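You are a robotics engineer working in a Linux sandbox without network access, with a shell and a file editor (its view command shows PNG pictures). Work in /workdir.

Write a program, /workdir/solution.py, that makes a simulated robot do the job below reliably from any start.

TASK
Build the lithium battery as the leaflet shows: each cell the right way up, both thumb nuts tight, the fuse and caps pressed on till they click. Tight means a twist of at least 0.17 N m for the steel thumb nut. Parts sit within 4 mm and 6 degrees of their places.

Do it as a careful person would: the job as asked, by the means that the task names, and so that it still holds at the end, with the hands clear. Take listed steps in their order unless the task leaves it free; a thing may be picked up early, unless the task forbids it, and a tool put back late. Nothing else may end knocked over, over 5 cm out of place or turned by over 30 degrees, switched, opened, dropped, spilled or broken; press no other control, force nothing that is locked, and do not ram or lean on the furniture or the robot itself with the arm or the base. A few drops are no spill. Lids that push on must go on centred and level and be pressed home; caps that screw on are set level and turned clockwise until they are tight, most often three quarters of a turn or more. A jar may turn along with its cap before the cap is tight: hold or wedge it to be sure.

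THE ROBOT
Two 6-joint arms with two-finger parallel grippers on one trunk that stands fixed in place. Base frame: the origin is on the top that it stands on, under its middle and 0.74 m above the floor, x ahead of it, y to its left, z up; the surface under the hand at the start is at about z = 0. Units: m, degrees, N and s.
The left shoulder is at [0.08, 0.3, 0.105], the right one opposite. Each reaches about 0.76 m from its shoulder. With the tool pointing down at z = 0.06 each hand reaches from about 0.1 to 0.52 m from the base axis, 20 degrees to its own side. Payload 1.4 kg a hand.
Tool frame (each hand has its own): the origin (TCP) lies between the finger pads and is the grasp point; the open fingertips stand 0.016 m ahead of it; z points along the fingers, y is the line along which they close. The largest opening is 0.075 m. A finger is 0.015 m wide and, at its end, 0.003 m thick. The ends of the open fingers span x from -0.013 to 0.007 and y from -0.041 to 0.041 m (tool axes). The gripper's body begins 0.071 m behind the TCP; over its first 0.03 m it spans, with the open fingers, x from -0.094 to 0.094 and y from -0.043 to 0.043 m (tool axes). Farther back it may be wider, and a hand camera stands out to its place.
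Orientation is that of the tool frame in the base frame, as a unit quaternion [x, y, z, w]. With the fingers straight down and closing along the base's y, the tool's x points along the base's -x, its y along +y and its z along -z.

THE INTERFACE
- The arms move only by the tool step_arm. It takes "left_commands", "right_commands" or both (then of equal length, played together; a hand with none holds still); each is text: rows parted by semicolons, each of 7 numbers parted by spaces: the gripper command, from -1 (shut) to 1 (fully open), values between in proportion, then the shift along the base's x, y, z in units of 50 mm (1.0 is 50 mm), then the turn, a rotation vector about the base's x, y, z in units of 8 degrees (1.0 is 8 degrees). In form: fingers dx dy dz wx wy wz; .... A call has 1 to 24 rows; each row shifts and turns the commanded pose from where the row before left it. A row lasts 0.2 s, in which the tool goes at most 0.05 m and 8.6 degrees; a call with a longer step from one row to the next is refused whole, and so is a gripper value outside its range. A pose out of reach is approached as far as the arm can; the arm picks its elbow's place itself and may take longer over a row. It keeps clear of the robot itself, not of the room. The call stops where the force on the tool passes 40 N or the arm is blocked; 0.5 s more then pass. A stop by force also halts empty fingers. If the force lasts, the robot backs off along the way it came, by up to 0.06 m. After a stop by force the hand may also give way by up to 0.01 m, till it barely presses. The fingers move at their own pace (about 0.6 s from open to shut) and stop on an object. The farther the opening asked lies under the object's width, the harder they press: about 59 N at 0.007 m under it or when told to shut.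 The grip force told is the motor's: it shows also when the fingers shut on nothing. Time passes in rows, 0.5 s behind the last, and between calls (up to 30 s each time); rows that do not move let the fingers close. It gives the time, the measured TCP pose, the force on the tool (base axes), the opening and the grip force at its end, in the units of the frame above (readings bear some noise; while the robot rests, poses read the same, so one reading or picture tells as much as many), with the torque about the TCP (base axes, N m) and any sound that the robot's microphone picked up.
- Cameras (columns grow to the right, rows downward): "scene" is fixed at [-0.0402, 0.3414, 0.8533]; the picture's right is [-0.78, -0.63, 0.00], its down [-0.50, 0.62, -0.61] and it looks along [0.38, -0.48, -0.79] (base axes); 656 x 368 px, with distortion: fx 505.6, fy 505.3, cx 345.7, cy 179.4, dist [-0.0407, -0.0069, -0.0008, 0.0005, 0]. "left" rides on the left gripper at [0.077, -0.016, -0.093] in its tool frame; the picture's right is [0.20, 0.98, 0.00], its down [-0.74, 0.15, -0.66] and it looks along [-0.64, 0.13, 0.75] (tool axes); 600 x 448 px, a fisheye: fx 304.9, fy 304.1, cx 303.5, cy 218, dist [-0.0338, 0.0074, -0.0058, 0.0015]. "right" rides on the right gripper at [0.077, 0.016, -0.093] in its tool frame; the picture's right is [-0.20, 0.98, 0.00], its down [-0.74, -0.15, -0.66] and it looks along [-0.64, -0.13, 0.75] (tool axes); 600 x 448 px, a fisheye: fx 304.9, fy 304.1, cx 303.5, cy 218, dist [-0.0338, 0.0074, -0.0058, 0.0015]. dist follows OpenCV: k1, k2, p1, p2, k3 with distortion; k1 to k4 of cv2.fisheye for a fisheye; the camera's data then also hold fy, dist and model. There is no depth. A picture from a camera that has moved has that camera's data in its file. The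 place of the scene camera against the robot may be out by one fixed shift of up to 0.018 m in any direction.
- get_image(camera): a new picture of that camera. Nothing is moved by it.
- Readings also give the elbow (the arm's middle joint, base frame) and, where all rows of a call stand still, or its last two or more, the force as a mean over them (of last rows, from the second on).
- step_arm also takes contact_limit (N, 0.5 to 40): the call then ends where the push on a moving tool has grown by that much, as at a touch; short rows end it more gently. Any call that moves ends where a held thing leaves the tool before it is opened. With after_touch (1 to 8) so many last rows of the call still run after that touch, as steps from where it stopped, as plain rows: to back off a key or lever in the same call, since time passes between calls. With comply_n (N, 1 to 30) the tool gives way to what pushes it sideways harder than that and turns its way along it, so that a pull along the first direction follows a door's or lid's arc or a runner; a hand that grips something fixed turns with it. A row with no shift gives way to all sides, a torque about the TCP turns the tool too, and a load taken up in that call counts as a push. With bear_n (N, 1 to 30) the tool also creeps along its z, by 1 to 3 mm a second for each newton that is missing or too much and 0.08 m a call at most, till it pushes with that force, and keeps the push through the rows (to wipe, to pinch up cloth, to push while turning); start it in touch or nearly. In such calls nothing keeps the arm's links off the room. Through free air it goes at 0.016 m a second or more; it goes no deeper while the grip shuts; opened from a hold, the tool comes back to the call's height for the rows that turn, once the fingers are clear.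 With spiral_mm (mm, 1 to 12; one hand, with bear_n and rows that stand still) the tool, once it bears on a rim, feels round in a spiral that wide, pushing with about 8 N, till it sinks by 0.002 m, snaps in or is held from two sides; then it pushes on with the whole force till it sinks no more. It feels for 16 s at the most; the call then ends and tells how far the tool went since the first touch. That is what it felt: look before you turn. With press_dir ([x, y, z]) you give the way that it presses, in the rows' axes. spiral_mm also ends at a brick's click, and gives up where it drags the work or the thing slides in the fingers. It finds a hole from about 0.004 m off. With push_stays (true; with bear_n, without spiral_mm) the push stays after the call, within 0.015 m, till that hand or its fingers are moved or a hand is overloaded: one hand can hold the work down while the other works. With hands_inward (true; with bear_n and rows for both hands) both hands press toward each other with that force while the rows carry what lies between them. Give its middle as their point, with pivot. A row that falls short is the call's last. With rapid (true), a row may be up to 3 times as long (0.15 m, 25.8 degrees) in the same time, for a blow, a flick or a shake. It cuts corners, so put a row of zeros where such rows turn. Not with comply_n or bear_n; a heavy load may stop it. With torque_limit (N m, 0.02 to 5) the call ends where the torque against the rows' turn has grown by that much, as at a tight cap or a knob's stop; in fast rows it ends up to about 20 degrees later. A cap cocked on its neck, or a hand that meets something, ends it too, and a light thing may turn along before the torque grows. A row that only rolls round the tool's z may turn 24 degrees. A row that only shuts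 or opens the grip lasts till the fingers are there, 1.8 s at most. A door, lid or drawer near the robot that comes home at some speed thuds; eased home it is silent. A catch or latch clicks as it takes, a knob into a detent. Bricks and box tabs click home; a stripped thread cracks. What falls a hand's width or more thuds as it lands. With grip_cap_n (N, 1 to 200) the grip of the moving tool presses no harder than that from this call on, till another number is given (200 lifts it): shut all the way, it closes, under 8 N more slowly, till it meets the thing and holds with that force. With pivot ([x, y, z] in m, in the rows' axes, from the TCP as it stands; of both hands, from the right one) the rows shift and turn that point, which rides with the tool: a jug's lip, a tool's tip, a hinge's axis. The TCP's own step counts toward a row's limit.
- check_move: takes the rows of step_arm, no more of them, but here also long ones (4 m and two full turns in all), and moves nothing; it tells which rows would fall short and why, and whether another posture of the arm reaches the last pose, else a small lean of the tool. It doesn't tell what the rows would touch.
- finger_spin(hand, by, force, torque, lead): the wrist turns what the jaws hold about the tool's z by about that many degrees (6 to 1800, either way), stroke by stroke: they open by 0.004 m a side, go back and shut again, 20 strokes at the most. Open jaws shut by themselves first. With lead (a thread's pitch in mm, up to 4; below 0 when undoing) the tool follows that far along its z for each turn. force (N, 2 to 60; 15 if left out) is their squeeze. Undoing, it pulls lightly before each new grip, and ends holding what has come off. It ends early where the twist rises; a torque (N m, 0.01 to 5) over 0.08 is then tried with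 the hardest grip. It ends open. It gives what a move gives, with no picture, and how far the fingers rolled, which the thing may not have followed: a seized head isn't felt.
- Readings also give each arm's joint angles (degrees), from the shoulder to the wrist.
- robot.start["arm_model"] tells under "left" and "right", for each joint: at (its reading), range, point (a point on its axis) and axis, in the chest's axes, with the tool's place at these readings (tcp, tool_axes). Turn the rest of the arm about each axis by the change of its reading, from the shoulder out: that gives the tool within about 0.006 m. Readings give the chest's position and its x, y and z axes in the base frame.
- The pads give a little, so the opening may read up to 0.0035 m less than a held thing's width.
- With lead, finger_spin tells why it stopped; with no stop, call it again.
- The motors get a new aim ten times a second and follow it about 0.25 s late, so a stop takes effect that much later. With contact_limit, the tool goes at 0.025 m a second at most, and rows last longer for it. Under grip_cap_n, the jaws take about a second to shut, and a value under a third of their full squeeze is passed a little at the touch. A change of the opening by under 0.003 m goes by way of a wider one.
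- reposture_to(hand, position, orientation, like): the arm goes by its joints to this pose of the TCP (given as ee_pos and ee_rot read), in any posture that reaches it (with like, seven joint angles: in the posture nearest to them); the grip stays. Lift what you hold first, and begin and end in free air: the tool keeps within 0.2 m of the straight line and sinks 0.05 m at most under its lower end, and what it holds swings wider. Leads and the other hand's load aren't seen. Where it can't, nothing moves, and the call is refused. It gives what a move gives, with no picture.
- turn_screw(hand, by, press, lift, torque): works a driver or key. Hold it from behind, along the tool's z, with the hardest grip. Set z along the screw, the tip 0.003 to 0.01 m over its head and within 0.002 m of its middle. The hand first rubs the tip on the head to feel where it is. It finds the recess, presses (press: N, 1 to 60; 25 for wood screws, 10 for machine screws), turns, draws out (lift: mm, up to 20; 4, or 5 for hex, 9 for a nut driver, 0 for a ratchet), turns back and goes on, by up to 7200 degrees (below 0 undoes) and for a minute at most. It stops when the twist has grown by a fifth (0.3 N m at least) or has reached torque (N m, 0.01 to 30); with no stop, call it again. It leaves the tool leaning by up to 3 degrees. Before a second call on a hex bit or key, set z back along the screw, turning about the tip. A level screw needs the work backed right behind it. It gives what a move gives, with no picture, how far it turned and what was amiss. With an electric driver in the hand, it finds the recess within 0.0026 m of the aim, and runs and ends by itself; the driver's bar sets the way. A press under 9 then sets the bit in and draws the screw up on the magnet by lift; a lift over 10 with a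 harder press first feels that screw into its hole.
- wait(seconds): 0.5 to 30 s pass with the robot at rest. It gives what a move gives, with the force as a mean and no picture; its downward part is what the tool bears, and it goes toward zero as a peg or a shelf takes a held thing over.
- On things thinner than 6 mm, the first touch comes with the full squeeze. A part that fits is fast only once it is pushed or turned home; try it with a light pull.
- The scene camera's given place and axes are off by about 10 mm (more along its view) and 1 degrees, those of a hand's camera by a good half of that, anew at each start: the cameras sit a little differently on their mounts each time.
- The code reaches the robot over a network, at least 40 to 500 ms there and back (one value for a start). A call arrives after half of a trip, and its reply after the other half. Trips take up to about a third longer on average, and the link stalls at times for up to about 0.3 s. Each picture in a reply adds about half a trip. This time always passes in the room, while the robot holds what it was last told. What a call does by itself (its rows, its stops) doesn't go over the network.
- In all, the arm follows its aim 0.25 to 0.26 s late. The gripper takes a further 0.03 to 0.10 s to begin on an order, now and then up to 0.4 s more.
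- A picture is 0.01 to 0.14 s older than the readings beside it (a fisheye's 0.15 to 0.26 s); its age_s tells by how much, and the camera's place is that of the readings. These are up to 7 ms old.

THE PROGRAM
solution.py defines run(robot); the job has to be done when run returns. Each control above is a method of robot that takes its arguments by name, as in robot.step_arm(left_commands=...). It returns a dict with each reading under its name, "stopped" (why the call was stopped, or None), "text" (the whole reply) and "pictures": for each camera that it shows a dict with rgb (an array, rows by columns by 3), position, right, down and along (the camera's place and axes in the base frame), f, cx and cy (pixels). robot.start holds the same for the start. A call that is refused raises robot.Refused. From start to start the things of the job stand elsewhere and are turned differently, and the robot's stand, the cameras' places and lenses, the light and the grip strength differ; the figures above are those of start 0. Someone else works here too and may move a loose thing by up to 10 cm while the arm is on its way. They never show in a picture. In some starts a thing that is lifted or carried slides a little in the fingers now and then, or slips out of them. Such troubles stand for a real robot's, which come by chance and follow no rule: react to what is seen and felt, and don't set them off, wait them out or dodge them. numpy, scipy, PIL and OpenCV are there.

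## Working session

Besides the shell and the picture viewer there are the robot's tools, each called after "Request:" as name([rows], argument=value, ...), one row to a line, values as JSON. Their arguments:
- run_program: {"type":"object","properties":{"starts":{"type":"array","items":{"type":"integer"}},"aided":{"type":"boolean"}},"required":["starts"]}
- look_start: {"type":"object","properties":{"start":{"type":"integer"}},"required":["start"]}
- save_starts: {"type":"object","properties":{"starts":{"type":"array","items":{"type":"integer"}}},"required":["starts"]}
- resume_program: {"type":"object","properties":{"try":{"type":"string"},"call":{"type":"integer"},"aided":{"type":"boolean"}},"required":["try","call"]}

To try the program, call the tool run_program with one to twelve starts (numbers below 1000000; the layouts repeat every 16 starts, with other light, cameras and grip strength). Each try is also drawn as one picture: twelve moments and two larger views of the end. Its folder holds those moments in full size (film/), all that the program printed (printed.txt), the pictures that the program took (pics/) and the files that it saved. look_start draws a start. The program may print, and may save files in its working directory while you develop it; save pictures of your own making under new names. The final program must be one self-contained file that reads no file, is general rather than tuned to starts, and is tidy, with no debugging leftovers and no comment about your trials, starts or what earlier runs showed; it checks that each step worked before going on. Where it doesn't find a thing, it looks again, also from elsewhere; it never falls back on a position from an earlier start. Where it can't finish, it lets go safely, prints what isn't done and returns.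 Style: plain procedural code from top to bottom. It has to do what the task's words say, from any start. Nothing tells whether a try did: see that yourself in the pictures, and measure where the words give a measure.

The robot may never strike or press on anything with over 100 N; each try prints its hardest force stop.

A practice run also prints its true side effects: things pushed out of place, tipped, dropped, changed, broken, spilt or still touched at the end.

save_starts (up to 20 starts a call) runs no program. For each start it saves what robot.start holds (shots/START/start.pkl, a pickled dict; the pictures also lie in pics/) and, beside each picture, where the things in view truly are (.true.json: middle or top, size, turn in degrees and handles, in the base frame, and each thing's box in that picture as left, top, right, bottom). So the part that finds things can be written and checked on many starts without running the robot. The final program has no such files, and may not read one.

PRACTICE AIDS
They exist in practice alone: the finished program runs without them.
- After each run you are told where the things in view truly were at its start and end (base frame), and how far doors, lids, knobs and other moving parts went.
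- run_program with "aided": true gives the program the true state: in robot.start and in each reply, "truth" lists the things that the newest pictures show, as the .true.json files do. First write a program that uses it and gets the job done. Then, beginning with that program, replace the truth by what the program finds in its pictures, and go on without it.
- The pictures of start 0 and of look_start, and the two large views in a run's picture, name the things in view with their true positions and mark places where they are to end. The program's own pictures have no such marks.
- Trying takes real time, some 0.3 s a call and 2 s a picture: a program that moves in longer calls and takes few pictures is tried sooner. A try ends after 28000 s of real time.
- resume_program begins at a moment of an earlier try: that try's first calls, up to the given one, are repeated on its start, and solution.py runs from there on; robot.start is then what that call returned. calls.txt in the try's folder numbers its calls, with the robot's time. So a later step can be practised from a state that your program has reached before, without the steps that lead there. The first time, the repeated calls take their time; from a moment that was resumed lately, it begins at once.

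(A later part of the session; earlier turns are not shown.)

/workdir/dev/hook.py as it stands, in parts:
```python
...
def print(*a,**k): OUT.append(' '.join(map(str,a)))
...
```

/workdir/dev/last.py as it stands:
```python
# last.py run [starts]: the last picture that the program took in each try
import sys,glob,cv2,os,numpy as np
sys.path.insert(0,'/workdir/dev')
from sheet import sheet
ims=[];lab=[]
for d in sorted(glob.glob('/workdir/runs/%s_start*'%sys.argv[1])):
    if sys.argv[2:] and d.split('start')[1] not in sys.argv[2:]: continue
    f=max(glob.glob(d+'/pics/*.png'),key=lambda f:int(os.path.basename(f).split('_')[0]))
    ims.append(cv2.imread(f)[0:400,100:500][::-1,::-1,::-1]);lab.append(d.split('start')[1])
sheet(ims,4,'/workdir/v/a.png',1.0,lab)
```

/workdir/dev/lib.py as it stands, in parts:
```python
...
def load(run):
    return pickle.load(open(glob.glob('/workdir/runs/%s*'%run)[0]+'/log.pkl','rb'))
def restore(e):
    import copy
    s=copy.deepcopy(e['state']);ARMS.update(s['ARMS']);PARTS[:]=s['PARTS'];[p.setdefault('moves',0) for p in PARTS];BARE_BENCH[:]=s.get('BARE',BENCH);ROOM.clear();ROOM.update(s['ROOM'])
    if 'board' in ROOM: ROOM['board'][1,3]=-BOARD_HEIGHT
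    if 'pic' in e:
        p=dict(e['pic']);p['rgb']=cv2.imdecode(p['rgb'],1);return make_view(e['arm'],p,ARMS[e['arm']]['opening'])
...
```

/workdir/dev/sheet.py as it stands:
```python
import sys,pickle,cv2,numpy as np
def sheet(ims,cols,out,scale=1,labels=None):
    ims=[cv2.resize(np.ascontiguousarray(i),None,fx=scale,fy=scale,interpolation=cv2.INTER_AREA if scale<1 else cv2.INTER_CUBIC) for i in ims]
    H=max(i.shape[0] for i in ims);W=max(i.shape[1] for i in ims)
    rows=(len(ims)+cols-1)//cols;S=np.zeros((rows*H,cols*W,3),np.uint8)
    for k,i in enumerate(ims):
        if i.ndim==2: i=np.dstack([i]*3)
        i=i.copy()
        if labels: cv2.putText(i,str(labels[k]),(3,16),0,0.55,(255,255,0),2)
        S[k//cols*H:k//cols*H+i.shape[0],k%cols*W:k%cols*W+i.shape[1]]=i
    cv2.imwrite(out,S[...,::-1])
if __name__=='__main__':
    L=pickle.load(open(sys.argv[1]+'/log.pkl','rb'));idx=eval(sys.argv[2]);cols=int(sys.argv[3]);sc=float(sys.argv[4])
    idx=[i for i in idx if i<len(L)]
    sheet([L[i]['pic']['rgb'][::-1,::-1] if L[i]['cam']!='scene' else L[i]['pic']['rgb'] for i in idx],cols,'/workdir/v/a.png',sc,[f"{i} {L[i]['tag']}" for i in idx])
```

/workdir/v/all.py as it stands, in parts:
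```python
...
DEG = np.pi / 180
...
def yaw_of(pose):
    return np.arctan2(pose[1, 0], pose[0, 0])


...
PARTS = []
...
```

```bash
cd /workdir; sed -n 1,130p src/2_shapes.py; cat dev/e14.py | tail -60; python3 dev/last.py 049
```

```text
# ---------------------------------------------------------------- shapes
# A part is a list of upright prisms (round?, x, y, width, depth, bottom, top, colour); a prism
# without colour is a hole. X runs from the battery's plus end to its minus end and Y from its
# marked side to its back.

def block(x, y, width, depth, bottom, top, colour=None):
    return False, x, y, width, depth, bottom, top, colour


def disc(x, y, radius, bottom, top, colour=None):
    return True, x, y, 2 * radius, 2 * radius, bottom, top, colour


def cell(upper, lower):
    return [disc(0, 0, 16, 61.7, 69.5, upper), disc(0, 0, 16, 8.6, 61.7, 'teal'), disc(0, 0, 16, 0.5, 8.6, lower),
            disc(0, 0, 7, 69.5, 70, 'steel')]


def terminal(colour):
    return [block(0, 0, 22, 62, 0, 2.4, 'orange'), disc(0, -12, 6.95, 2.4, 24.8, colour),
            disc(0, -12, 3.85, 24.8, 37.6, 'steel')]


def cap(colour):
    return [disc(0, 0, 10.35, 0.4, 16.1, colour), disc(0, 0, 8.65, 16.1, 17.9, colour), disc(0, 0, 4.5, 0.4, 13)]


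COLOURS = ('unseen', 'black', 'bench', 'grey', 'teal', 'green', 'red', 'orange', 'yellow', 'steel')
COLUMNS, ROWS, RODS = (-54, -18, 18, 54), (-22, 22), (-86, 86)
SHAPES = {
    'holder': [block(0, 0, 194.1, 94.7, 0, 26, 'black')] + [disc(x, 0, 3, 26, 113, 'steel') for x in RODS]
              + [disc(x, y, 16.55, 6, 26) for x in COLUMNS for y in ROWS],
    'plus cell': cell('red', 'black'),
    'minus cell': cell('black', 'red'),
    'frame': [block(0, 0, 195.3, 95.5, 0, 9, 'orange'), block(0, 0, 60, 64, 0, 9), block(-54, 0, 24, 64, 0, 9),
              block(54, 0, 24, 64, 0, 9)] + [disc(x, 0, 4, 0, 9) for x in RODS],
    'red link': terminal('red'),
    'black link': terminal('black'),
    'wide link': [block(0, 0, 58, 62, 0, 2.4, 'orange'), block(0, 0, 40, 26, 2.4, 4, 'green'),
                  block(0, 0, 27.5, 15.5, 4, 16.6, 'black')],
    'cover': [block(0, 0, 195.5, 95.6, 0, 14.7, 'grey'), block(0, 23.7, 51.3, 11.8, 14.7, 30.4, 'grey'),
              block(0, -20, 27.7, 22.6, 14.7, 22.6, 'black'), block(0, -20, 23.2, 18.2, 14.7, 22.6)]
             + [disc(x, -12, 9.45, 0, 14.7) for x in (-54, 54)] + [disc(x, 0, 3.95, 0, 14.7) for x in RODS],
    'nut': [disc(0, 0, 11.7, 5.3, 17, 'steel'), disc(0, 0, 6.2, 0, 5.3, 'steel'), disc(0, 0, 3.75, 0, 17)],
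    'fuse': [block(0, 0, 21.5, 16.5, 0.5, 26, 'yellow'), block(0, 0, 18.4, 12.2, 26, 26.1, 'grey')],
    'red cap': cap('red'),
    'black cap': cap('black'),
    # The rough outline of the finished work, to keep clear of.
    'battery': [block(0, 0, 196, 96, 0, 100, 'grey'), block(0, 0, 196, 60, 100, 118, 'grey')],
}
# Parts too small for their size in a picture to tell how far away they are.
SMALL = ('nut', 'fuse', 'red cap', 'black cap')
# How a part can lie once it has fallen over: how far it then leans and to which of its own sides, in degrees.
FALLS = {'plus cell': [(90, 0), (180, 0)], 'red link': [(100, 0), (100, 180), (113, -90), (138, 90)],
         'nut': [(44, 0), (90, 0), (180, 0)], 'fuse': [(90, 0), (90, 90), (180, 0)], 'red cap': [(90, 0), (180, 0)]}
FALLS.update({'minus cell': FALLS['plus cell'], 'black link': FALLS['red link'], 'black cap': FALLS['red cap']})
# The turn about its upright axis after which a part looks the same; 0 for a round part.
PERIOD = dict.fromkeys(SHAPES, 0.0)
PERIOD.update(dict.fromkeys(['holder', 'frame', 'wide link', 'fuse'], np.pi))
PERIOD.update(dict.fromkeys(['red link', 'black link', 'cover'], 2 * np.pi))
# A finger's sections along the tool's z: (z, least x, greatest x, thickness).
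FINGER = ((16, -6.5, 7.3, 2.6), (-13, -26.6, 8.5, 6.8), (-48, -50.5, 9.5, 20.3), (-71, -66, 10, 26))
PALM, CAMERA = block(-43, 0, 106, 112, -110, -57), block(45, 0, 118, 72, -128, -86)
WRIST_BODY = block(-44, 0, 70, 70, -230, -110)


def line(start, end, step=3.5):
    """Samples along an edge: rows of a point and the edge's direction."""
    start, span = np.array(start, float), np.subtract(end, start)
    count = max(2, round(norm(span) / step))
    shares = 0.03 + 0.94 * (np.arange(count) + 0.5) / count
    return np.hstack([start + shares[:, None] * span, np.tile(span / norm(span), (count, 1))])


def corners(prism, z):
    is_round, x, y, width, depth = prism[:5]
    if is_round:
        angles = np.arange(16) * np.pi / 8
        return np.c_[x + width / 2 * np.cos(angles), y + width / 2 * np.sin(angles), np.full(16, z)]
    return np.array([[x + i * width / 2, y + j * depth / 2, z] for i, j in ((-1, -1), (1, -1), (1, 1), (-1, 1))])


def outline(prism, z):
    is_round, x, y, width = prism[:4]
    if is_round:
        angles = np.linspace(0, 2 * np.pi, int(12 + width / 2), endpoint=False)
        cos, sin = np.cos(angles), np.sin(angles)
        return np.c_[x + width / 2 * cos, y + width / 2 * sin, z + 0 * cos, -sin, cos, 0 * cos]
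    points = corners(prism, z)
    return np.vstack([line(points[i - 1], points[i], 1.8 + width / 80) for i in range(4)])


def level_edges(shape):
    """The outlines of the tops and of those bottoms that stand out; the thin rods show neither."""
    edges = []
    for prism in (prism for prism in shape if prism[3] > 6):
        edges.append(outline(prism, prism[6]))
        merged = any(other[6:] == (prism[5], prism[7]) and other[3] >= prism[3] for other in shape)
        if not merged and (prism[7] or shape[0][3] < 30):
            edges.append(outline(prism, prism[5]))
    return np.vstack(edges)


def upright_edges(shape, eye):
    """The corners of the blocks and the contours of the discs, as seen from the eye."""
    edges = []
    for prism in shape:
        is_round, x, y, width, _, bottom, top, colour = prism
        if not colour or top - bottom < 5:
            continue
        feet = corners(prism, 0)
        if is_round:
            aside = np.arccos(min(1.0, width / 2 / np.hypot(eye[0] - x, eye[1] - y)))
            angles = np.arctan2(eye[1] - y, eye[0] - x) + np.array([-aside, aside])
            feet = np.c_[x + width / 2 * np.cos(angles), y + width / 2 * np.sin(angles), [0, 0]]
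        edges += [line(point + [0, 0, bottom + 1], point + [0, 0, top - 1]) for point in feet]
    return np.vstack(edges)


def finger_edges():
    edges = []
    for side, (near, far) in itertools.product((-1, 1), zip(FINGER[:2], FINGER[1:3])):
        edges.append(line(*[(high, side * (OPEN / 2 + thick), z) for z, _, high, thick in (near, far)], 2.5))
        edges.append(line(*[(low, side * OPEN / 2, z) for z, low, _, _ in (near, far)], 2.5))
        if near is FINGER[0]:
            edges.append(line((near[1], side * OPEN / 2, near[0]), (near[2], side * OPEN / 2, near[0]), 1.5))
    return np.vstack(edges)


for n in('approach','enter','push_home','leave','set_down'): spy(n,1,lambda r,*a:r)
spy('gauge',1,lambda r,robot,arm,g:'%s %s'%(r,show(ARMS[arm]['held']['in hand'])[:3]))
spy('next_aim',2,lambda r,m,c,e:r if m else '')
for n in('search','free_hand','reach_for','tighten'): spy(n,1,lambda r,*a:r)
spy('run_nut',1,lambda r,robot,n,s,a:'%s %s %.1f range %.0f'%(r,s['arm'],a/TURN,(s['last']-s['first'])/DEG))
spy('survey',1,lambda r,*a:'%s %s'%(r,[(p['kind'],*p['pose'][:2,3].round().astype(int).tolist()) for p in PARTS]))
_bi=build_in
def build_in(robot,kind,seat):
    mark('begin '+kind);LIMIT[0]=CALLS[0]+900;return _bi(robot,kind,seat)
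_fa=fasten
def fasten(*a):
    mark('fasten');LIMIT[0]=CALLS[0]+500;return _fa(*a)
spy('swing_to',2,lambda r,robot,n,s,a,*x,**k:'%.0f->%.0f T%.2f'%(a/DEG,angle_of(n,s)/DEG,r[s['arm']+'_wrist_torque'][2]) if k else '-')
_nu=nudge;_wa=watch
def watch(robot,arm,anchor,insist=False):
    r=_wa(robot,arm,anchor,insist);p=ARMS[arm]['held']
    if not r: print('    watch False holds',holds(arm),'@%d'%CALLS[0])
    elif SEAT: print('      off',show(inv(anchor['pose']@SEAT[0])@p['pose']),'F',np.array(robot.last[arm+'_contact_force']),'@%d'%CALLS[0])
    return r
SEAT=[];_pi=put_in
def put_in(robot,arm,seat):
    SEAT[:]=[seat];mark('put '+ARMS[arm]['held']['kind']);return _pi(robot,arm,seat)
_sl=sight_load
def sight_load(view,fresh=False):
    p=ARMS[view['arm']]['held'];b=p['in hand'];r=_sl(view,fresh)
    if not fresh and p['in hand'] is not b: print('    SLID',show(inv(b)@p['in hand']),'z%.0f'%p['pose'][2,3],'@%d'%CALLS[0])
    return r
def lie(p): return '%s(%.0f,%.0f lean%.0f)'%(p['kind'],*p['pose'][:2,3],np.arccos(np.clip(p['pose'][2,2],-1,1))/DEG)
_ad=adopt
def adopt(finds):
    r=_ad(finds)
    if r and ROOM and seated(): print('  adopt',*map(lie,r),'@%d'%CALLS[0])
    return r
_fo=forget
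def forget(p):
    import sys
    n=sys._getframe(1).f_code.co_name
    if n not in('make_way','look_closer'): print('  forget',lie(p),n,'@%d'%CALLS[0])
    _fo(p)
spy('plan_rescue',1,lambda r,p:'%s %s'%(lie(p),r and '%s c%.2f lean%.0f'%(r['arm'],r['cost'],np.arccos(np.clip(r['end'][2,2],-1,1))/DEG)))
spy('make_way',1,lambda r,*a:r[0] and lie(r[0]));spy('came_out',1,lambda r,*a:r)
def dev(robot):
    VERB[0]=0;begin(robot);survey(robot);print(ROOM['wall']);p=part_of('frame');H=part_of('holder')['pose']
    w=plan(p,[level(H)@at(z=76)],45);arm=w['arm'];g=w['grasp'];print(arm,show(p['pose']),w['cost'])
    print('reach',reach_for(robot,p,w))
    off=untwist(inv(tool_of(arm))@p['pose']@g);set_fingers(robot,arm,0)
    p.update({'in hand':twist(off*[1,0,1,0,1,0])@inv(g),'width':w['width'],'home':p['pose']});ARMS[arm]['held']=p
    T=tool_of(arm);out=carry(p['pose'],SKINS['frame'][0]);d=outward(arm,out,100);d=d/norm(d)
    for name,sh in (('x',np.array([45.,0])),('out',d*45),('now',d*18)):
        path=[at(z=8)@T,at(*sh,8)@T]+[leaned(arm,at(*sh,z)@T) for z in (20,35,50,65,80,100,120,145)]
        back=[];first=None
        for q in path:
            r=slide(robot,arm,q);back.insert(0,q);v=look(robot,arm);p['pose']=v['tool']@p['in hand']
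            P=sight(v,p,SLIPPED,v['tool'])[0];p['in hand']=inv(v['tool'])@P;first=p['in hand'] if first is None else first
            C=carry(P,corners(SHAPES['frame'][0],0));c=C[norm(C[:,:2]-foot(arm)[:2],axis=1).argmin()];ch=show(inv(first)@p['in hand'])
            print(name,'tcp',v['tool'][:3,3].round(),'J',(v['joints'][:2]/DEG).round(),'corner',c.round(),'r%.0f'%norm(c[:2]-foot(arm)[:2]),'xmin %.0f'%C[:,0].min(),ch[3:],np.array(r[arm+'_contact_force']))
            if abs(ch[3])>6: break
        for q in back[1:]+[T]: slide(robot,arm,q)
    let_go(robot,arm,13);rise(robot,arm);mark('end')
TAIL=40
```

View /workdir/v/a.png

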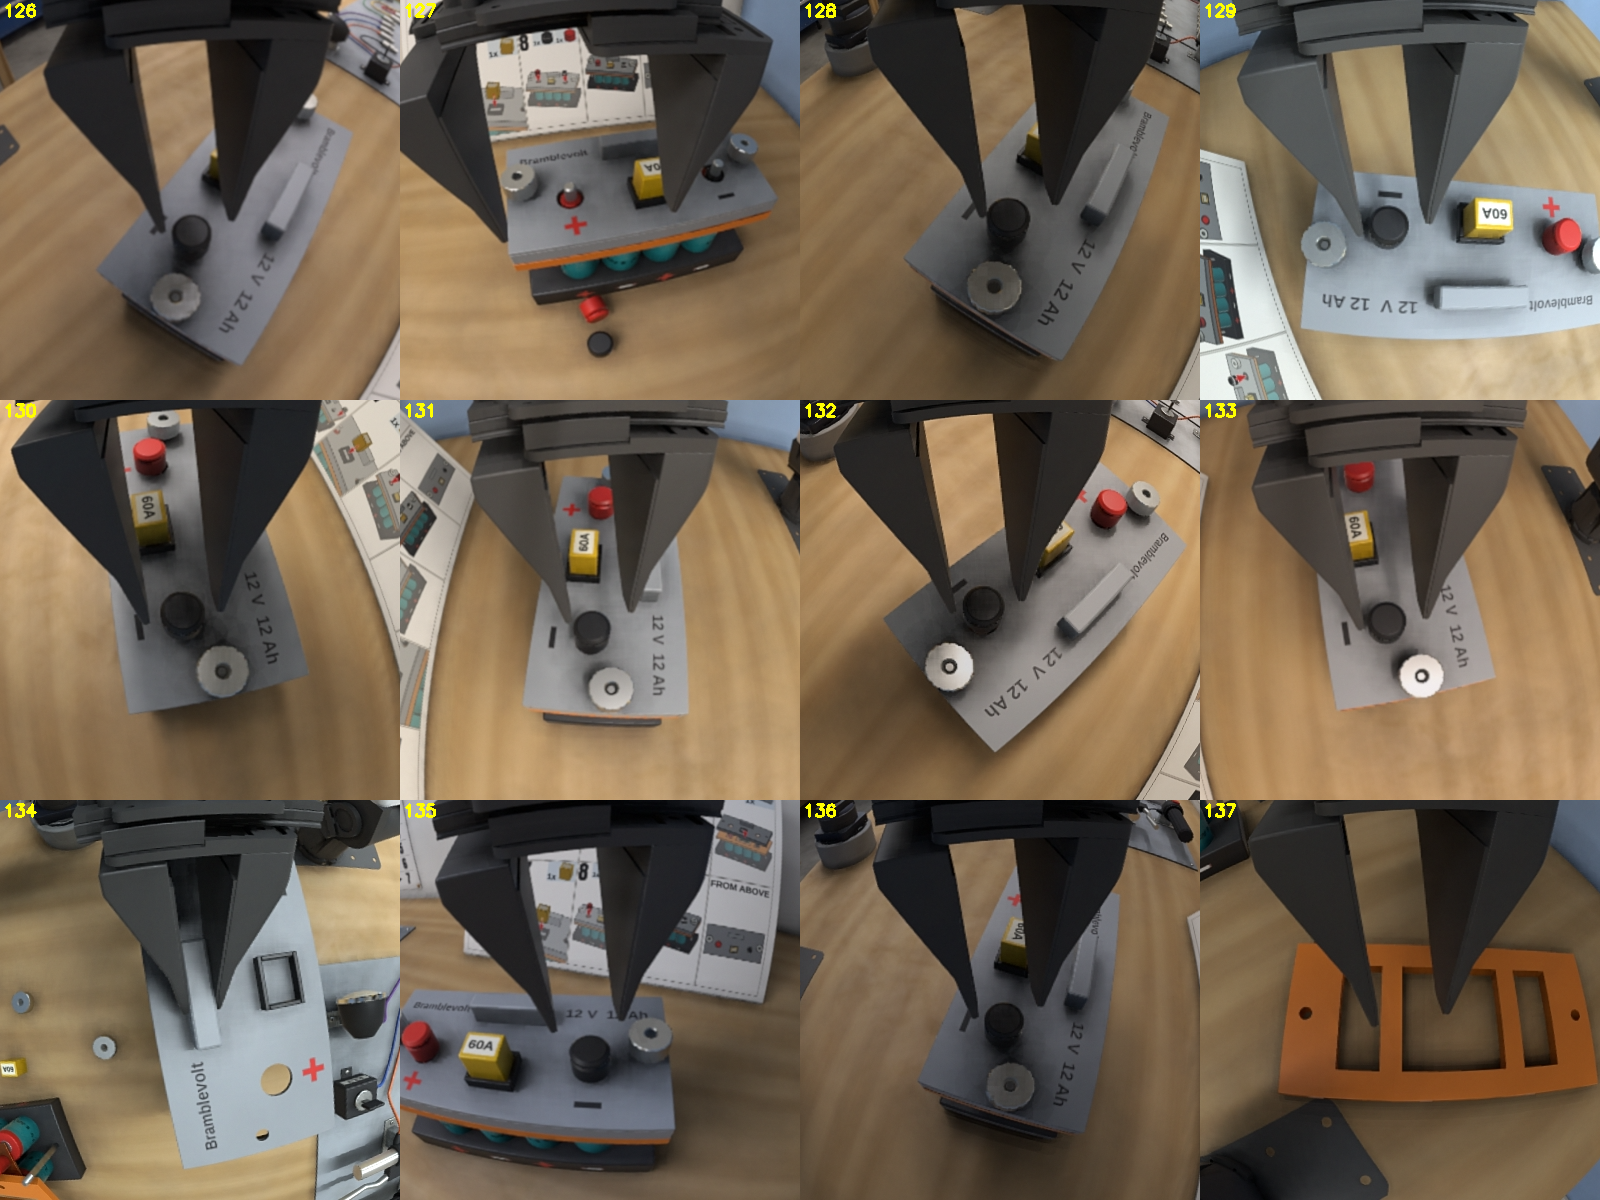

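```bash
cd /workdir; W=170 dev/lg.sh 049_start129 400 | grep -v -E "^ +(off|approach|enter|push_home)" | head -120; ls runs/049_start129; cat dev/lg.sh
```

```text
  survey True [('holder', 410, -239), ('frame', 214, -438), ('cover', 461, -443), ('plus cell', 473, 115), ('minus cell', 405, -49), ('plus cell', 354, 16), ('minus cell'
# begin minus cell call 29 pic 13 t 204 cpu 36
  pick True minus cell right c0.85 tilt-0 w30.6 [-1.1  0.1 -1.  -0.  -0.7 -0. ] @43
  STOP@44 stopped in row 11 (right hand): the held thing left the tool; the commanded pose is now the measured one
  TEXT@44 heard: thud
  forget minus cell(419,-42 lean13) free_hand @44
  free_hand None @45
  adopt minus cell(476,-49 lean90) @47
  adopt minus cell(476,-49 lean90) @49
  search True @49
  plan_rescue minus cell(476,-49 lean90) right c1.18 lean90 @49
  pick True minus cell right c1.18 tilt-60 w30.8 [-0.1  0.2 -0.5 -0.  -0.8 -0.4] @59
  forget minus cell(238,-90 lean90) set_down @69
  set_down True @69
  free_hand None @70
  adopt minus cell(244,-85 lean90) @73
  adopt minus cell(242,-83 lean90) @75
  search True @75
  plan_rescue minus cell(242,-83 lean90) right c0.99 lean0 @75
  pick True minus cell right c0.99 tilt-60 w30.7 [ 0.5  0.1 -0.6 -0.  -0.   0. ] @86
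  forget minus cell(220,100 lean0) set_down @96
  set_down True @96
  free_hand None @97
  adopt minus cell(222,103 lean0) @99
  adopt minus cell(214,103 lean0) @103
  search True @103
  pick True minus cell right c1.07 tilt10 w30.7 [-0.6  0.3  0.8 -0.  -0.6 -0.1] @118
    height_over 9.1 [ 0.3  0.4  8.9  0.8 -0.5 -0.2] @129
    height_over 1.0 [ 0.2 -0.1  0.9  0.   0.3  0. ] @131
# begin minus cell call 135 pic 46 t 521 cpu 107
  pick True minus cell right c0.90 tilt10 w31.0 [-0.3  0.2 -0.9 -0.  -0.6 -0. ] @146
    height_over 10.2 [ 2.5 -0.8  9.9 -0.9 -0.9 -0.2] @162
    height_over 1.2 [ 1.2  0.3  1.1 -0.2 -0.2 -0.2] @164
# begin plus cell call 168 pic 59 t 603 cpu 115
  pick True plus cell right c1.12 tilt-0 w31.2 [-1.9  0.2 -0.2 -0.1  0.4  0.5] @181
    height_over 7.7 [ 0.7  1.   7.4  1.  -0.5  0.1] @192
    height_over -0.4 [ 0.6  0.1 -0.5  0.2  0.1  0.1] @194
# begin plus cell call 198 pic 69 t 664 cpu 122
  pick True plus cell right c1.14 tilt-0 w30.9 [ 0.6  0.1  1.6 -0.   0.3  0. ] @214
    height_over 11.6 [ 0.6 -0.4 11.5 -0.4  0.1  0.2] @229
    height_over -0.1 [ 0.3  0.4 -0.2  0.1 -0.3  0.3] @231
# begin minus cell call 235 pic 82 t 749 cpu 130
  pick True minus cell right c1.14 tilt10 w30.7 [-1.   0.1  0.5 -0.  -0.5 -0.1] @251
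    height_over 9.6 [ 0.4  0.2  9.4  0.3 -0.9 -0.3] @260
    height_over 0.6 [ 0.4  0.   0.5 -0.3 -0.  -0.4] @262
# begin minus cell call 266 pic 92 t 811 cpu 136
  pick True minus cell right c1.19 tilt-0 w31.1 [ 0.2  0.1 -0.3 -0.  -0.2 -0. ] @277
    height_over 12.0 [-0.  -0.6 12.  -0.1  0.1 -0. ] @289
    height_over -0.2 [-0.1 -0.6 -0.3  0.  -0.2 -0.1] @291
# begin plus cell call 295 pic 103 t 880 cpu 142
  pick True plus cell right c1.12 tilt-0 w30.8 [-0.4  0.2 -0.4 -0.   0.1 -0. ] @305
    height_over 9.8 [-0.2 -1.4  9.5 -1.1  0.2  0.3] @314
    height_over -0.1 [-0.4 -0.2 -0.2 -0.2 -0.1 -0.1] @316
# begin plus cell call 320 pic 113 t 945 cpu 149
  pick True plus cell left c1.21 tilt-0 w30.9 [ 0.2  0.  -0.7  0.   0.3 -0. ] @331
  set_down True @341
  pick True plus cell right c1.21 tilt-0 w31.1 [ 0.2  0.1 -0.5 -0.  -0.1 -0. ] @354
    height_over 13.2 [ 0.6 -0.5 13.1 -0.3 -0.2  0.2] @365
    height_over -0.6 [ 0.  -0.2 -0.7  0.4 -0.3 -0.1] @367
# begin frame call 371 pic 131 t 1088 cpu 171
  pick True frame right c1.57 tilt20 w11.6 [ 1.   0.2  0.  -0.1  0.3 -0.1] @383
    height_over 36.3 [ 2.8  0.4 35.7  0.3 -0.3  0.1] @393
    height_over 28.3 [-1.2  1.6 25.8  1.3 -1.  -0.2] @399
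    height_over -0.1 [-0.7  0.8 -0.6  0.1 -0.3 -0.3] @401
# begin wide link call 405 pic 144 t 1214 cpu 191
  pick True wide link right c1.00 tilt-0 w15.4 [-0.   0.3  0.2 -0.  -0.2  0.2] @417
  gauge True [-0.1  0.3 22.7] @423
    height_over 3.7 [ 0.2  0.2  3.3 -0.4 -0.3  0.1] @430
    height_over 0.3 [-0.5 -0.2  0.2  0.2 -0.  -0.2] @432
# begin red link call 436 pic 155 t 1286 cpu 197
  pick True red link right c0.90 tilt-0 w12.4 [-0.2  0.1 -0.5 -0.   0.8 -0.2] @446
  gauge True [ 0.6 12.1 26.9] @452
    height_over 3.2 [ 1.4 -0.7  2.8 -0.7  0.4 -0.1] @465
    height_over -0.2 [ 1.1  0.  -0.2 -0.1  0.1 -0.3] @467
# begin black link call 471 pic 169 t 1362 cpu 204
  pick True black link left c0.88 tilt10 w12.3 [-0.2 -0.1 -0.2 -0.  -1.   0.5] @484
  set_down True @494
  pick True black link right c0.88 tilt-8 w12.5 [ 0.5  0.3 -1.  -0.   0.2 -0.5] @507
  gauge True [ 3.3 12.3 27.8] @513
    height_over 1.4 [-0.5 -0.5  1.  -0.6  0.4  0.1] @522
    height_over -0.0 [-0.1  0.1 -0.2 -0.3 -0.3  0. ] @524
# begin cover call 528 pic 188 t 1470 cpu 213
  pick True cover right c1.06 tilt-8 w12.2 [-1.7  0.5 -0.8  0.  -0.5  0. ] @542
  glance True @548
    height_over 12.5 [-0.7  0.3 12.  -0.2  0.2  0.2] @556
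    height_over -0.2 [ 0.4 -0.1 -0.4  0.1 -0.1 -0.1] @558
# begin nut call 562 pic 200 t 1525 cpu 216
  pick True nut right c0.87 tilt-8 w21.9 [ 0.1  0.2 -0.1 -0.   0.   0. ] @572
  gauge True [ 2.6  0.3 20.2] @578
    height_over 0.3 [ 0.3  0.   0.2 -0.5  0.3  0.1] @585
    height_over 0.1 [ 0.3  0.   0.1 -0.2 -0.1  0.1] @587
# begin nut call 591 pic 211 t 1592 cpu 219
  STOP@602 stopped in row 12 (right hand): the held thing left the tool; the commanded pose is now the measured one
  TEXT@602 heard: thud
  pick False nut right c0.99 tilt-16 w0.0  @602
  forget nut(208,-187 lean0) free_hand @602
  free_hand None @603
  adopt nut(179,-152 lean180) @606
  adopt nut(179,-152 lean179) @608
  search True @608
  plan_rescue nut(179,-152 lean179) left c1.04 lean99 @608
  pick True nut left c1.04 tilt-35 w22.7 [-2.   0.7  1.1 -0.  -0.7 -0. ] @625
  set_down False @625
  forget nut(173,-152 lean179) set_down @635
  set_down True @635
  free_hand None @636
  adopt nut(180,-158 lean180) @638
  adopt nut(178,-154 lean180) @642
  search True @642
  plan_rescue nut(178,-154 lean180) right c1.06 lean100 @642
  STOP@654 stopped in row 12 (right hand): the held thing left the tool; the commanded pose is now the measured one
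  pick False nut right c1.06 tilt-35 w0.2  @654
  forget nut(180,-156 lean180) free_hand @654
  free_hand None @655
  adopt nut(150,-112 lean0) @657
  adopt nut(150,-113 lean0) @659
  search True @659
  pick True nut right c1.02 tilt10 w22.5 [ 0.2  0.1  0.4 -0.  -0.   0. ] @672
  gauge True [-0.2  0.4 19.6] @679
    height_over 5.4 [ 2.2 -0.5  5.3 -0.  -0.5  0.1] @690
calls.txt
film
film.png
log.pkl
out.txt
pics
printed.txt
solution.py
#!/bin/bash
# lg.sh run [last n lines] [v]: compact log
f=$(ls -d /workdir/runs/$1*|head -1)/out.txt
if [ -z "$3" ]; then grep -v "next_aim\|approach True\|reach_for True\|enter True\|push_home True\|leave True\|swing_to\|^      off\|head pan\|# put" $f; else grep -v "head pan\|next_aim  @\|swing_to -" $f; fi | cut -c1-${W:-125} | tail -${2:-1000}
```

```bash
cd /workdir; ls shots | head -40 | tr '\n' ' '; python3 - <<'E'
import json,glob
for s in (1,17,9):
    for f in glob.glob(f'shots/{s}/pics/*scene*.true.json'):
        d=json.load(open(f))
        t=d if isinstance(d,list) else d.get('things',d)
        for x in t:
            if 'holder' in x['name'] or 'frame' in x['name']: print(s,{k:v for k,v in x.items() if k!='box'})
E
W=170 dev/lg.sh 049_start129 40; grep -n "survey" runs/049_start129/out.txt | cut -c1-200; cat dev/map.py
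```

```text
0 1 10 11 12 13 14 15 2 3 4 5 6 7 8 9   forget nut(180,-156 lean180) free_hand @654
  free_hand None @655
  adopt nut(150,-112 lean0) @657
  adopt nut(150,-113 lean0) @659
  search True @659
  pick True nut right c1.02 tilt10 w22.5 [ 0.2  0.1  0.4 -0.  -0.   0. ] @672
  gauge True [-0.2  0.4 19.6] @679
    height_over 5.4 [ 2.2 -0.5  5.3 -0.  -0.5  0.1] @690
    height_over -2.4 [-0.4  0.2 -2.4 -0.2  0.1 -0.2] @692
# fasten call 696 pic 242 t 1778 cpu 244
  run_nut True right 4.2 range 240 @740
  STOP@814 stopped in row 15 (right hand): the held thing left the tool; the commanded pose is now the measured one
  run_nut True right 9.0 range 142 @814
  run_nut True right -0.6 range 142 @822
  STOP@850 stopped in row 17 (right hand): the held thing left the tool; the commanded pose is now the measured one
  run_nut True right 5.0 range 240 @850
  tighten True @857
  tighten True @890
# begin fuse call 893 pic 250 t 2402 cpu 248
  pick True fuse right c1.07 tilt-8 w20.9 [ 0.7 -0.1 -0.7 -0.   0.3  0.1] @904
  gauge True [ 4.9  0.1 27.9] @910
    height_over 5.2 [-0.3  0.2  5.1  0.1  0.3  0.1] @921
  TEXT@922 heard: snap
    height_over 0.1 [-0.3  0.2  0.   0.   0.5  0. ] @923
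# begin red cap call 927 pic 263 t 2483 cpu 251
  pick True red cap right c1.33 tilt20 w19.2 [-0.4 -0.1  0.8  0.  -0.   0. ] @937
  gauge True [-4.2 -0.  21.1] @944
    height_over 2.0 [ 2.5 -0.7  1.8 -1.1 -0.9  0.4] @957
  TEXT@958 heard: snap
    height_over 0.3 [ 1.2 -0.4  0.3  0.1  0.1 -0.3] @959
# begin black cap call 963 pic 277 t 2581 cpu 256
  pick True black cap right c1.35 tilt20 w19.3 [-0.5  0.1  0.2 -0.  -0.1  0. ] @974
  gauge True [-5.5 -0.  22. ] @980
    height_over 1.8 [ 1.5 -1.   1.5 -1.4 -1.   0.3] @993
  TEXT@994 heard: snap
    height_over 0.4 [ 0.9 -0.2  0.4 -0.2 -0.1 -0. ] @995
  free_hand None @1000
  free_hand None @1001
The battery is built.
# end call 1003 pic 291 t 2670 cpu 261
1:  survey True [('holder', 410, -239), ('frame', 214, -438), ('cover', 461, -443), ('plus cell', 473, 115), ('minus cell', 405, -49), ('plus cell', 354, 16), ('minus cell', 408, 56), ('plus cell', 32
# map.py run:tag[:k] ... : plan view of the believed state
exec(open('/workdir/dev/lib.py').read())
def plan_map(extra=()):
    im=np.full((620,1100,3),255,np.uint8);px=lambda p:(np.c_[450-p[:,1],640-p[:,0]]).astype(np.int32)
    for a in SIDE: cv2.circle(im,tuple(px(foot(a)[None])[0]),55,(150,150,150),2);cv2.circle(im,tuple(px(foot(a)[None])[0]),450,(200,200,200),1)
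    g=level_grid(np.arange(20,640,4.),np.arange(-650,450,4.),5).reshape(-1,3)
    for pl in ROOM.values():
        for u in px(g[(g@pl[:,:3].T+pl[:,3]).max(1)<0]): im[np.clip(u[1],0,619),np.clip(u[0],0,1099)]=0
    for p in PARTS:
        for pr in SHAPES[p['kind']]: cv2.polylines(im,[px(carry(p['pose'],corners(pr,0)))],True,(0,0,200) if p['seat'] is None else (0,130,0),1)
        if p['seat'] is None: cv2.putText(im,p['kind'],tuple(px(p['pose'][None,:3,3])[0]+[12,-12]),0,0.5,(200,0,0),1)
    for t,o in extra:
        for pr in (PALM,CAMERA,WRIST_BODY): cv2.polylines(im,[cv2.convexHull(px(carry(t,np.vstack([corners(pr,pr[5]),corners(pr,pr[6])]))))],True,(200,0,200),1)
    return im
if __name__=='__main__':
  ims=[];lab=[]
  for a in sys.argv[1:]:
    r,c=a.split(':');L=load(os.environ['R']+'_start'+r);e=min(L,key=lambda e:abs(e['state']['calls']-int(c)));restore({'state':e['state']});ims.append(plan_map([(tool_of(a),30) for a in SIDE]));lab.append(a)
  sheet(ims,2,'/workdir/v/a.png',0.7,lab)
```

View /workdir/runs/049_start129/film.png

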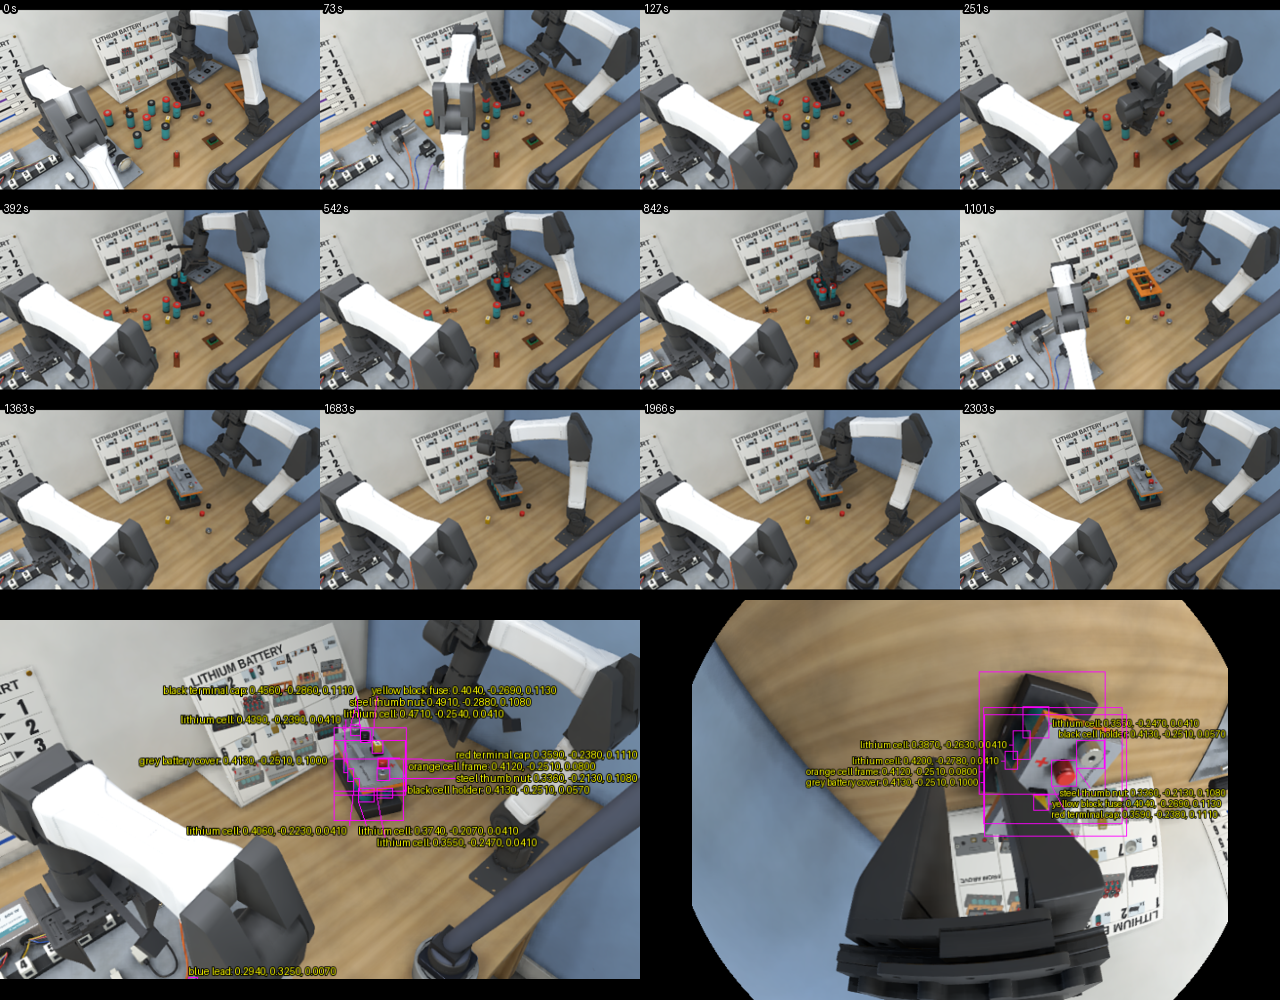

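```bash
cd /workdir; export OMP_NUM_THREADS=1; cat dev/lib.py; python3 - <<'E'
exec(open('/workdir/dev/lib.py').read())
for s in range(126,138):
    L=load('049_start%d'%s);out=[]
    for e in L[::max(1,len(L)//8)]+L[-1:]:
        restore({'state':e['state']})
        h=[p for p in PARTS if p['kind']=='holder']
        if h: out.append('%d:(%.0f,%.0f,%.0f)'%(e['state']['calls'],*h[0]['pose'][:2,3],yaw_of(h[0]['pose'])/DEG))
    print(s,*out)
E
```

```text
import glob,pickle,sys,os,time
sys.path.insert(0,'/workdir/dev')
exec(compile(''.join(open(f).read() for f in sorted(glob.glob('/workdir/src/[0-9]*.py'))),'/workdir/v/all.py','exec'))
open('/workdir/v/all.py','w').write(''.join(open(f).read() for f in sorted(glob.glob('/workdir/src/[0-9]*.py'))))
from sheet import sheet
np.set_printoptions(suppress=True,linewidth=200,precision=2)
SETS=sorted(glob.glob('/workdir/runs/00[78]_start*'),key=lambda s:int(s.split('start')[1])%16)
def reset():
    for a in SIDE: ARMS[a]=dict(errors=np.zeros(8),mount=GIVEN_MOUNT[a].copy())
def rgb(view): return (255*np.clip(view['light'],0,1)**(0.75/2.2)).astype(np.uint8)
def draw(view,items,s=2,crop=None,others=()):
    im=cv2.resize(rgb(view),None,fx=s,fy=s,interpolation=cv2.INTER_CUBIC);U=[]
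    for it in items:
        kind,pose=it[:2]
        E=visible_edges(view,kind,pose,others)
        if not len(E): continue
        u=project(view,carry(pose,E[:,:3]));U.append(u)
        for p in (u+0.5)*s-0.5: cv2.circle(im,tuple((p*16).round().astype(int)),14,it[2] if len(it)>2 else (0,255,0),-1,cv2.LINE_AA,4)
    if crop is not None and U:
        u=np.vstack(U);a=np.maximum(u.min(0)-crop,0).astype(int)*s;b=(u.max(0)+crop).astype(int)*s;im=im[a[1]:b[1],a[0]:b[0]]
    return im[::-1,::-1]
def show(M):
    v=untwist(M);return np.r_[v[:3],v[3:]/DEG]
def load(run):
    return pickle.load(open(glob.glob('/workdir/runs/%s*'%run)[0]+'/log.pkl','rb'))
def restore(e):
    import copy
    s=copy.deepcopy(e['state']);ARMS.update(s['ARMS']);PARTS[:]=s['PARTS'];[p.setdefault('moves',0) for p in PARTS];BARE_BENCH[:]=s.get('BARE',BENCH);ROOM.clear();ROOM.update(s['ROOM'])
    if 'board' in ROOM: ROOM['board'][1,3]=-BOARD_HEIGHT
    if 'pic' in e:
        p=dict(e['pic']);p['rgb']=cv2.imdecode(p['rgb'],1);return make_view(e['arm'],p,ARMS[e['arm']]['opening'])
def pics(run): return [e for e in load(run) if 'pic' in e]
126 78:(361,-117,-80) 162:(362,-120,-81) 240:(361,-118,-81) 320:(362,-118,-80) 403:(360,-117,-80) 482:(366,-119,-81) 718:(361,-117,-81) 803:(361,-119,-81) 817:(361,-119,-81)
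127 88:(357,-348,-89) 169:(358,-347,-90) 249:(358,-349,-90) 330:(357,-347,-90) 415:(359,-349,-90) 499:(355,-349,-90) 586:(358,-349,-90) 829:(357,-348,-90) 832:(357,-348,-90)
128 93:(366,-91,-88) 177:(363,-90,-89) 263:(362,-91,-88) 347:(364,-90,-89) 430:(363,-91,-88) 521:(363,-90,-89) 777:(364,-91,-89) 865:(362,-92,-89) 869:(363,-93,-89)
129 118:(411,-237,-24) 216:(410,-237,-24) 309:(411,-238,-24) 408:(411,-237,-24) 509:(409,-237,-24) 612:(410,-240,-24) 904:(408,-238,-25) 999:(408,-240,-25) 1003:(408,-238,-25)
130 91:(339,-319,-88) 176:(339,-320,-88) 259:(339,-321,-89) 346:(340,-321,-88) 429:(336,-323,-88) 522:(339,-323,-89) 760:(337,-321,-89) 850:(336,-324,-89) 859:(336,-324,-89)
131 93:(364,-125,85) 189:(364,-129,85) 287:(364,-129,85) 385:(365,-128,85) 482:(364,-128,86) 580:(367,-130,85) 846:(365,-127,84) 939:(364,-130,83) 943:(364,-126,84)
132 77:(356,-50,-104) 156:(355,-52,-103) 240:(357,-49,-104) 323:(358,-50,-103) 409:(354,-48,-104) 497:(359,-52,-103) 742:(359,-54,-104) 826:(357,-54,-104) 835:(358,-55,-104)
133 102:(327,-247,91) 191:(326,-249,91) 296:(327,-250,91) 425:(326,-245,91) 523:(327,-248,91) 623:(325,-251,91) 872:(325,-250,90) 966:(325,-249,90) 980:(324,-248,90)
134 176:(381,-152,-86) 354:(380,-151,-86) 539:(382,-150,-86) 723:(395,-150,-85) 910:(395,-150,-85) 1100:(395,-150,-85) 1298:(405,-167,-84) 1501:(405,-167,-84) 1508:(405,-167,-84)
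135 85:(366,-228,-76) 171:(366,-231,-76) 258:(366,-233,-76) 340:(365,-233,-76) 438:(367,-233,-76) 517:(365,-232,-76) 750:(365,-234,-77) 839:(364,-233,-77) 850:(363,-231,-77)
136 93:(335,-233,-94) 184:(336,-235,-94) 277:(334,-234,-94) 388:(333,-234,-94) 491:(332,-235,-94) 738:(332,-235,-95) 829:(332,-233,-95) 931:(332,-235,-95) 947:(332,-235,-95)
137 52:(366,-334,-97) 105:(366,-335,-97) 147:(366,-333,-97) 190:(368,-334,-97) 235:(368,-336,-97) 279:(366,-334,-97) 332:(364,-334,-97) 393:(364,-334,-97) 402:(364,-334,-97)
```

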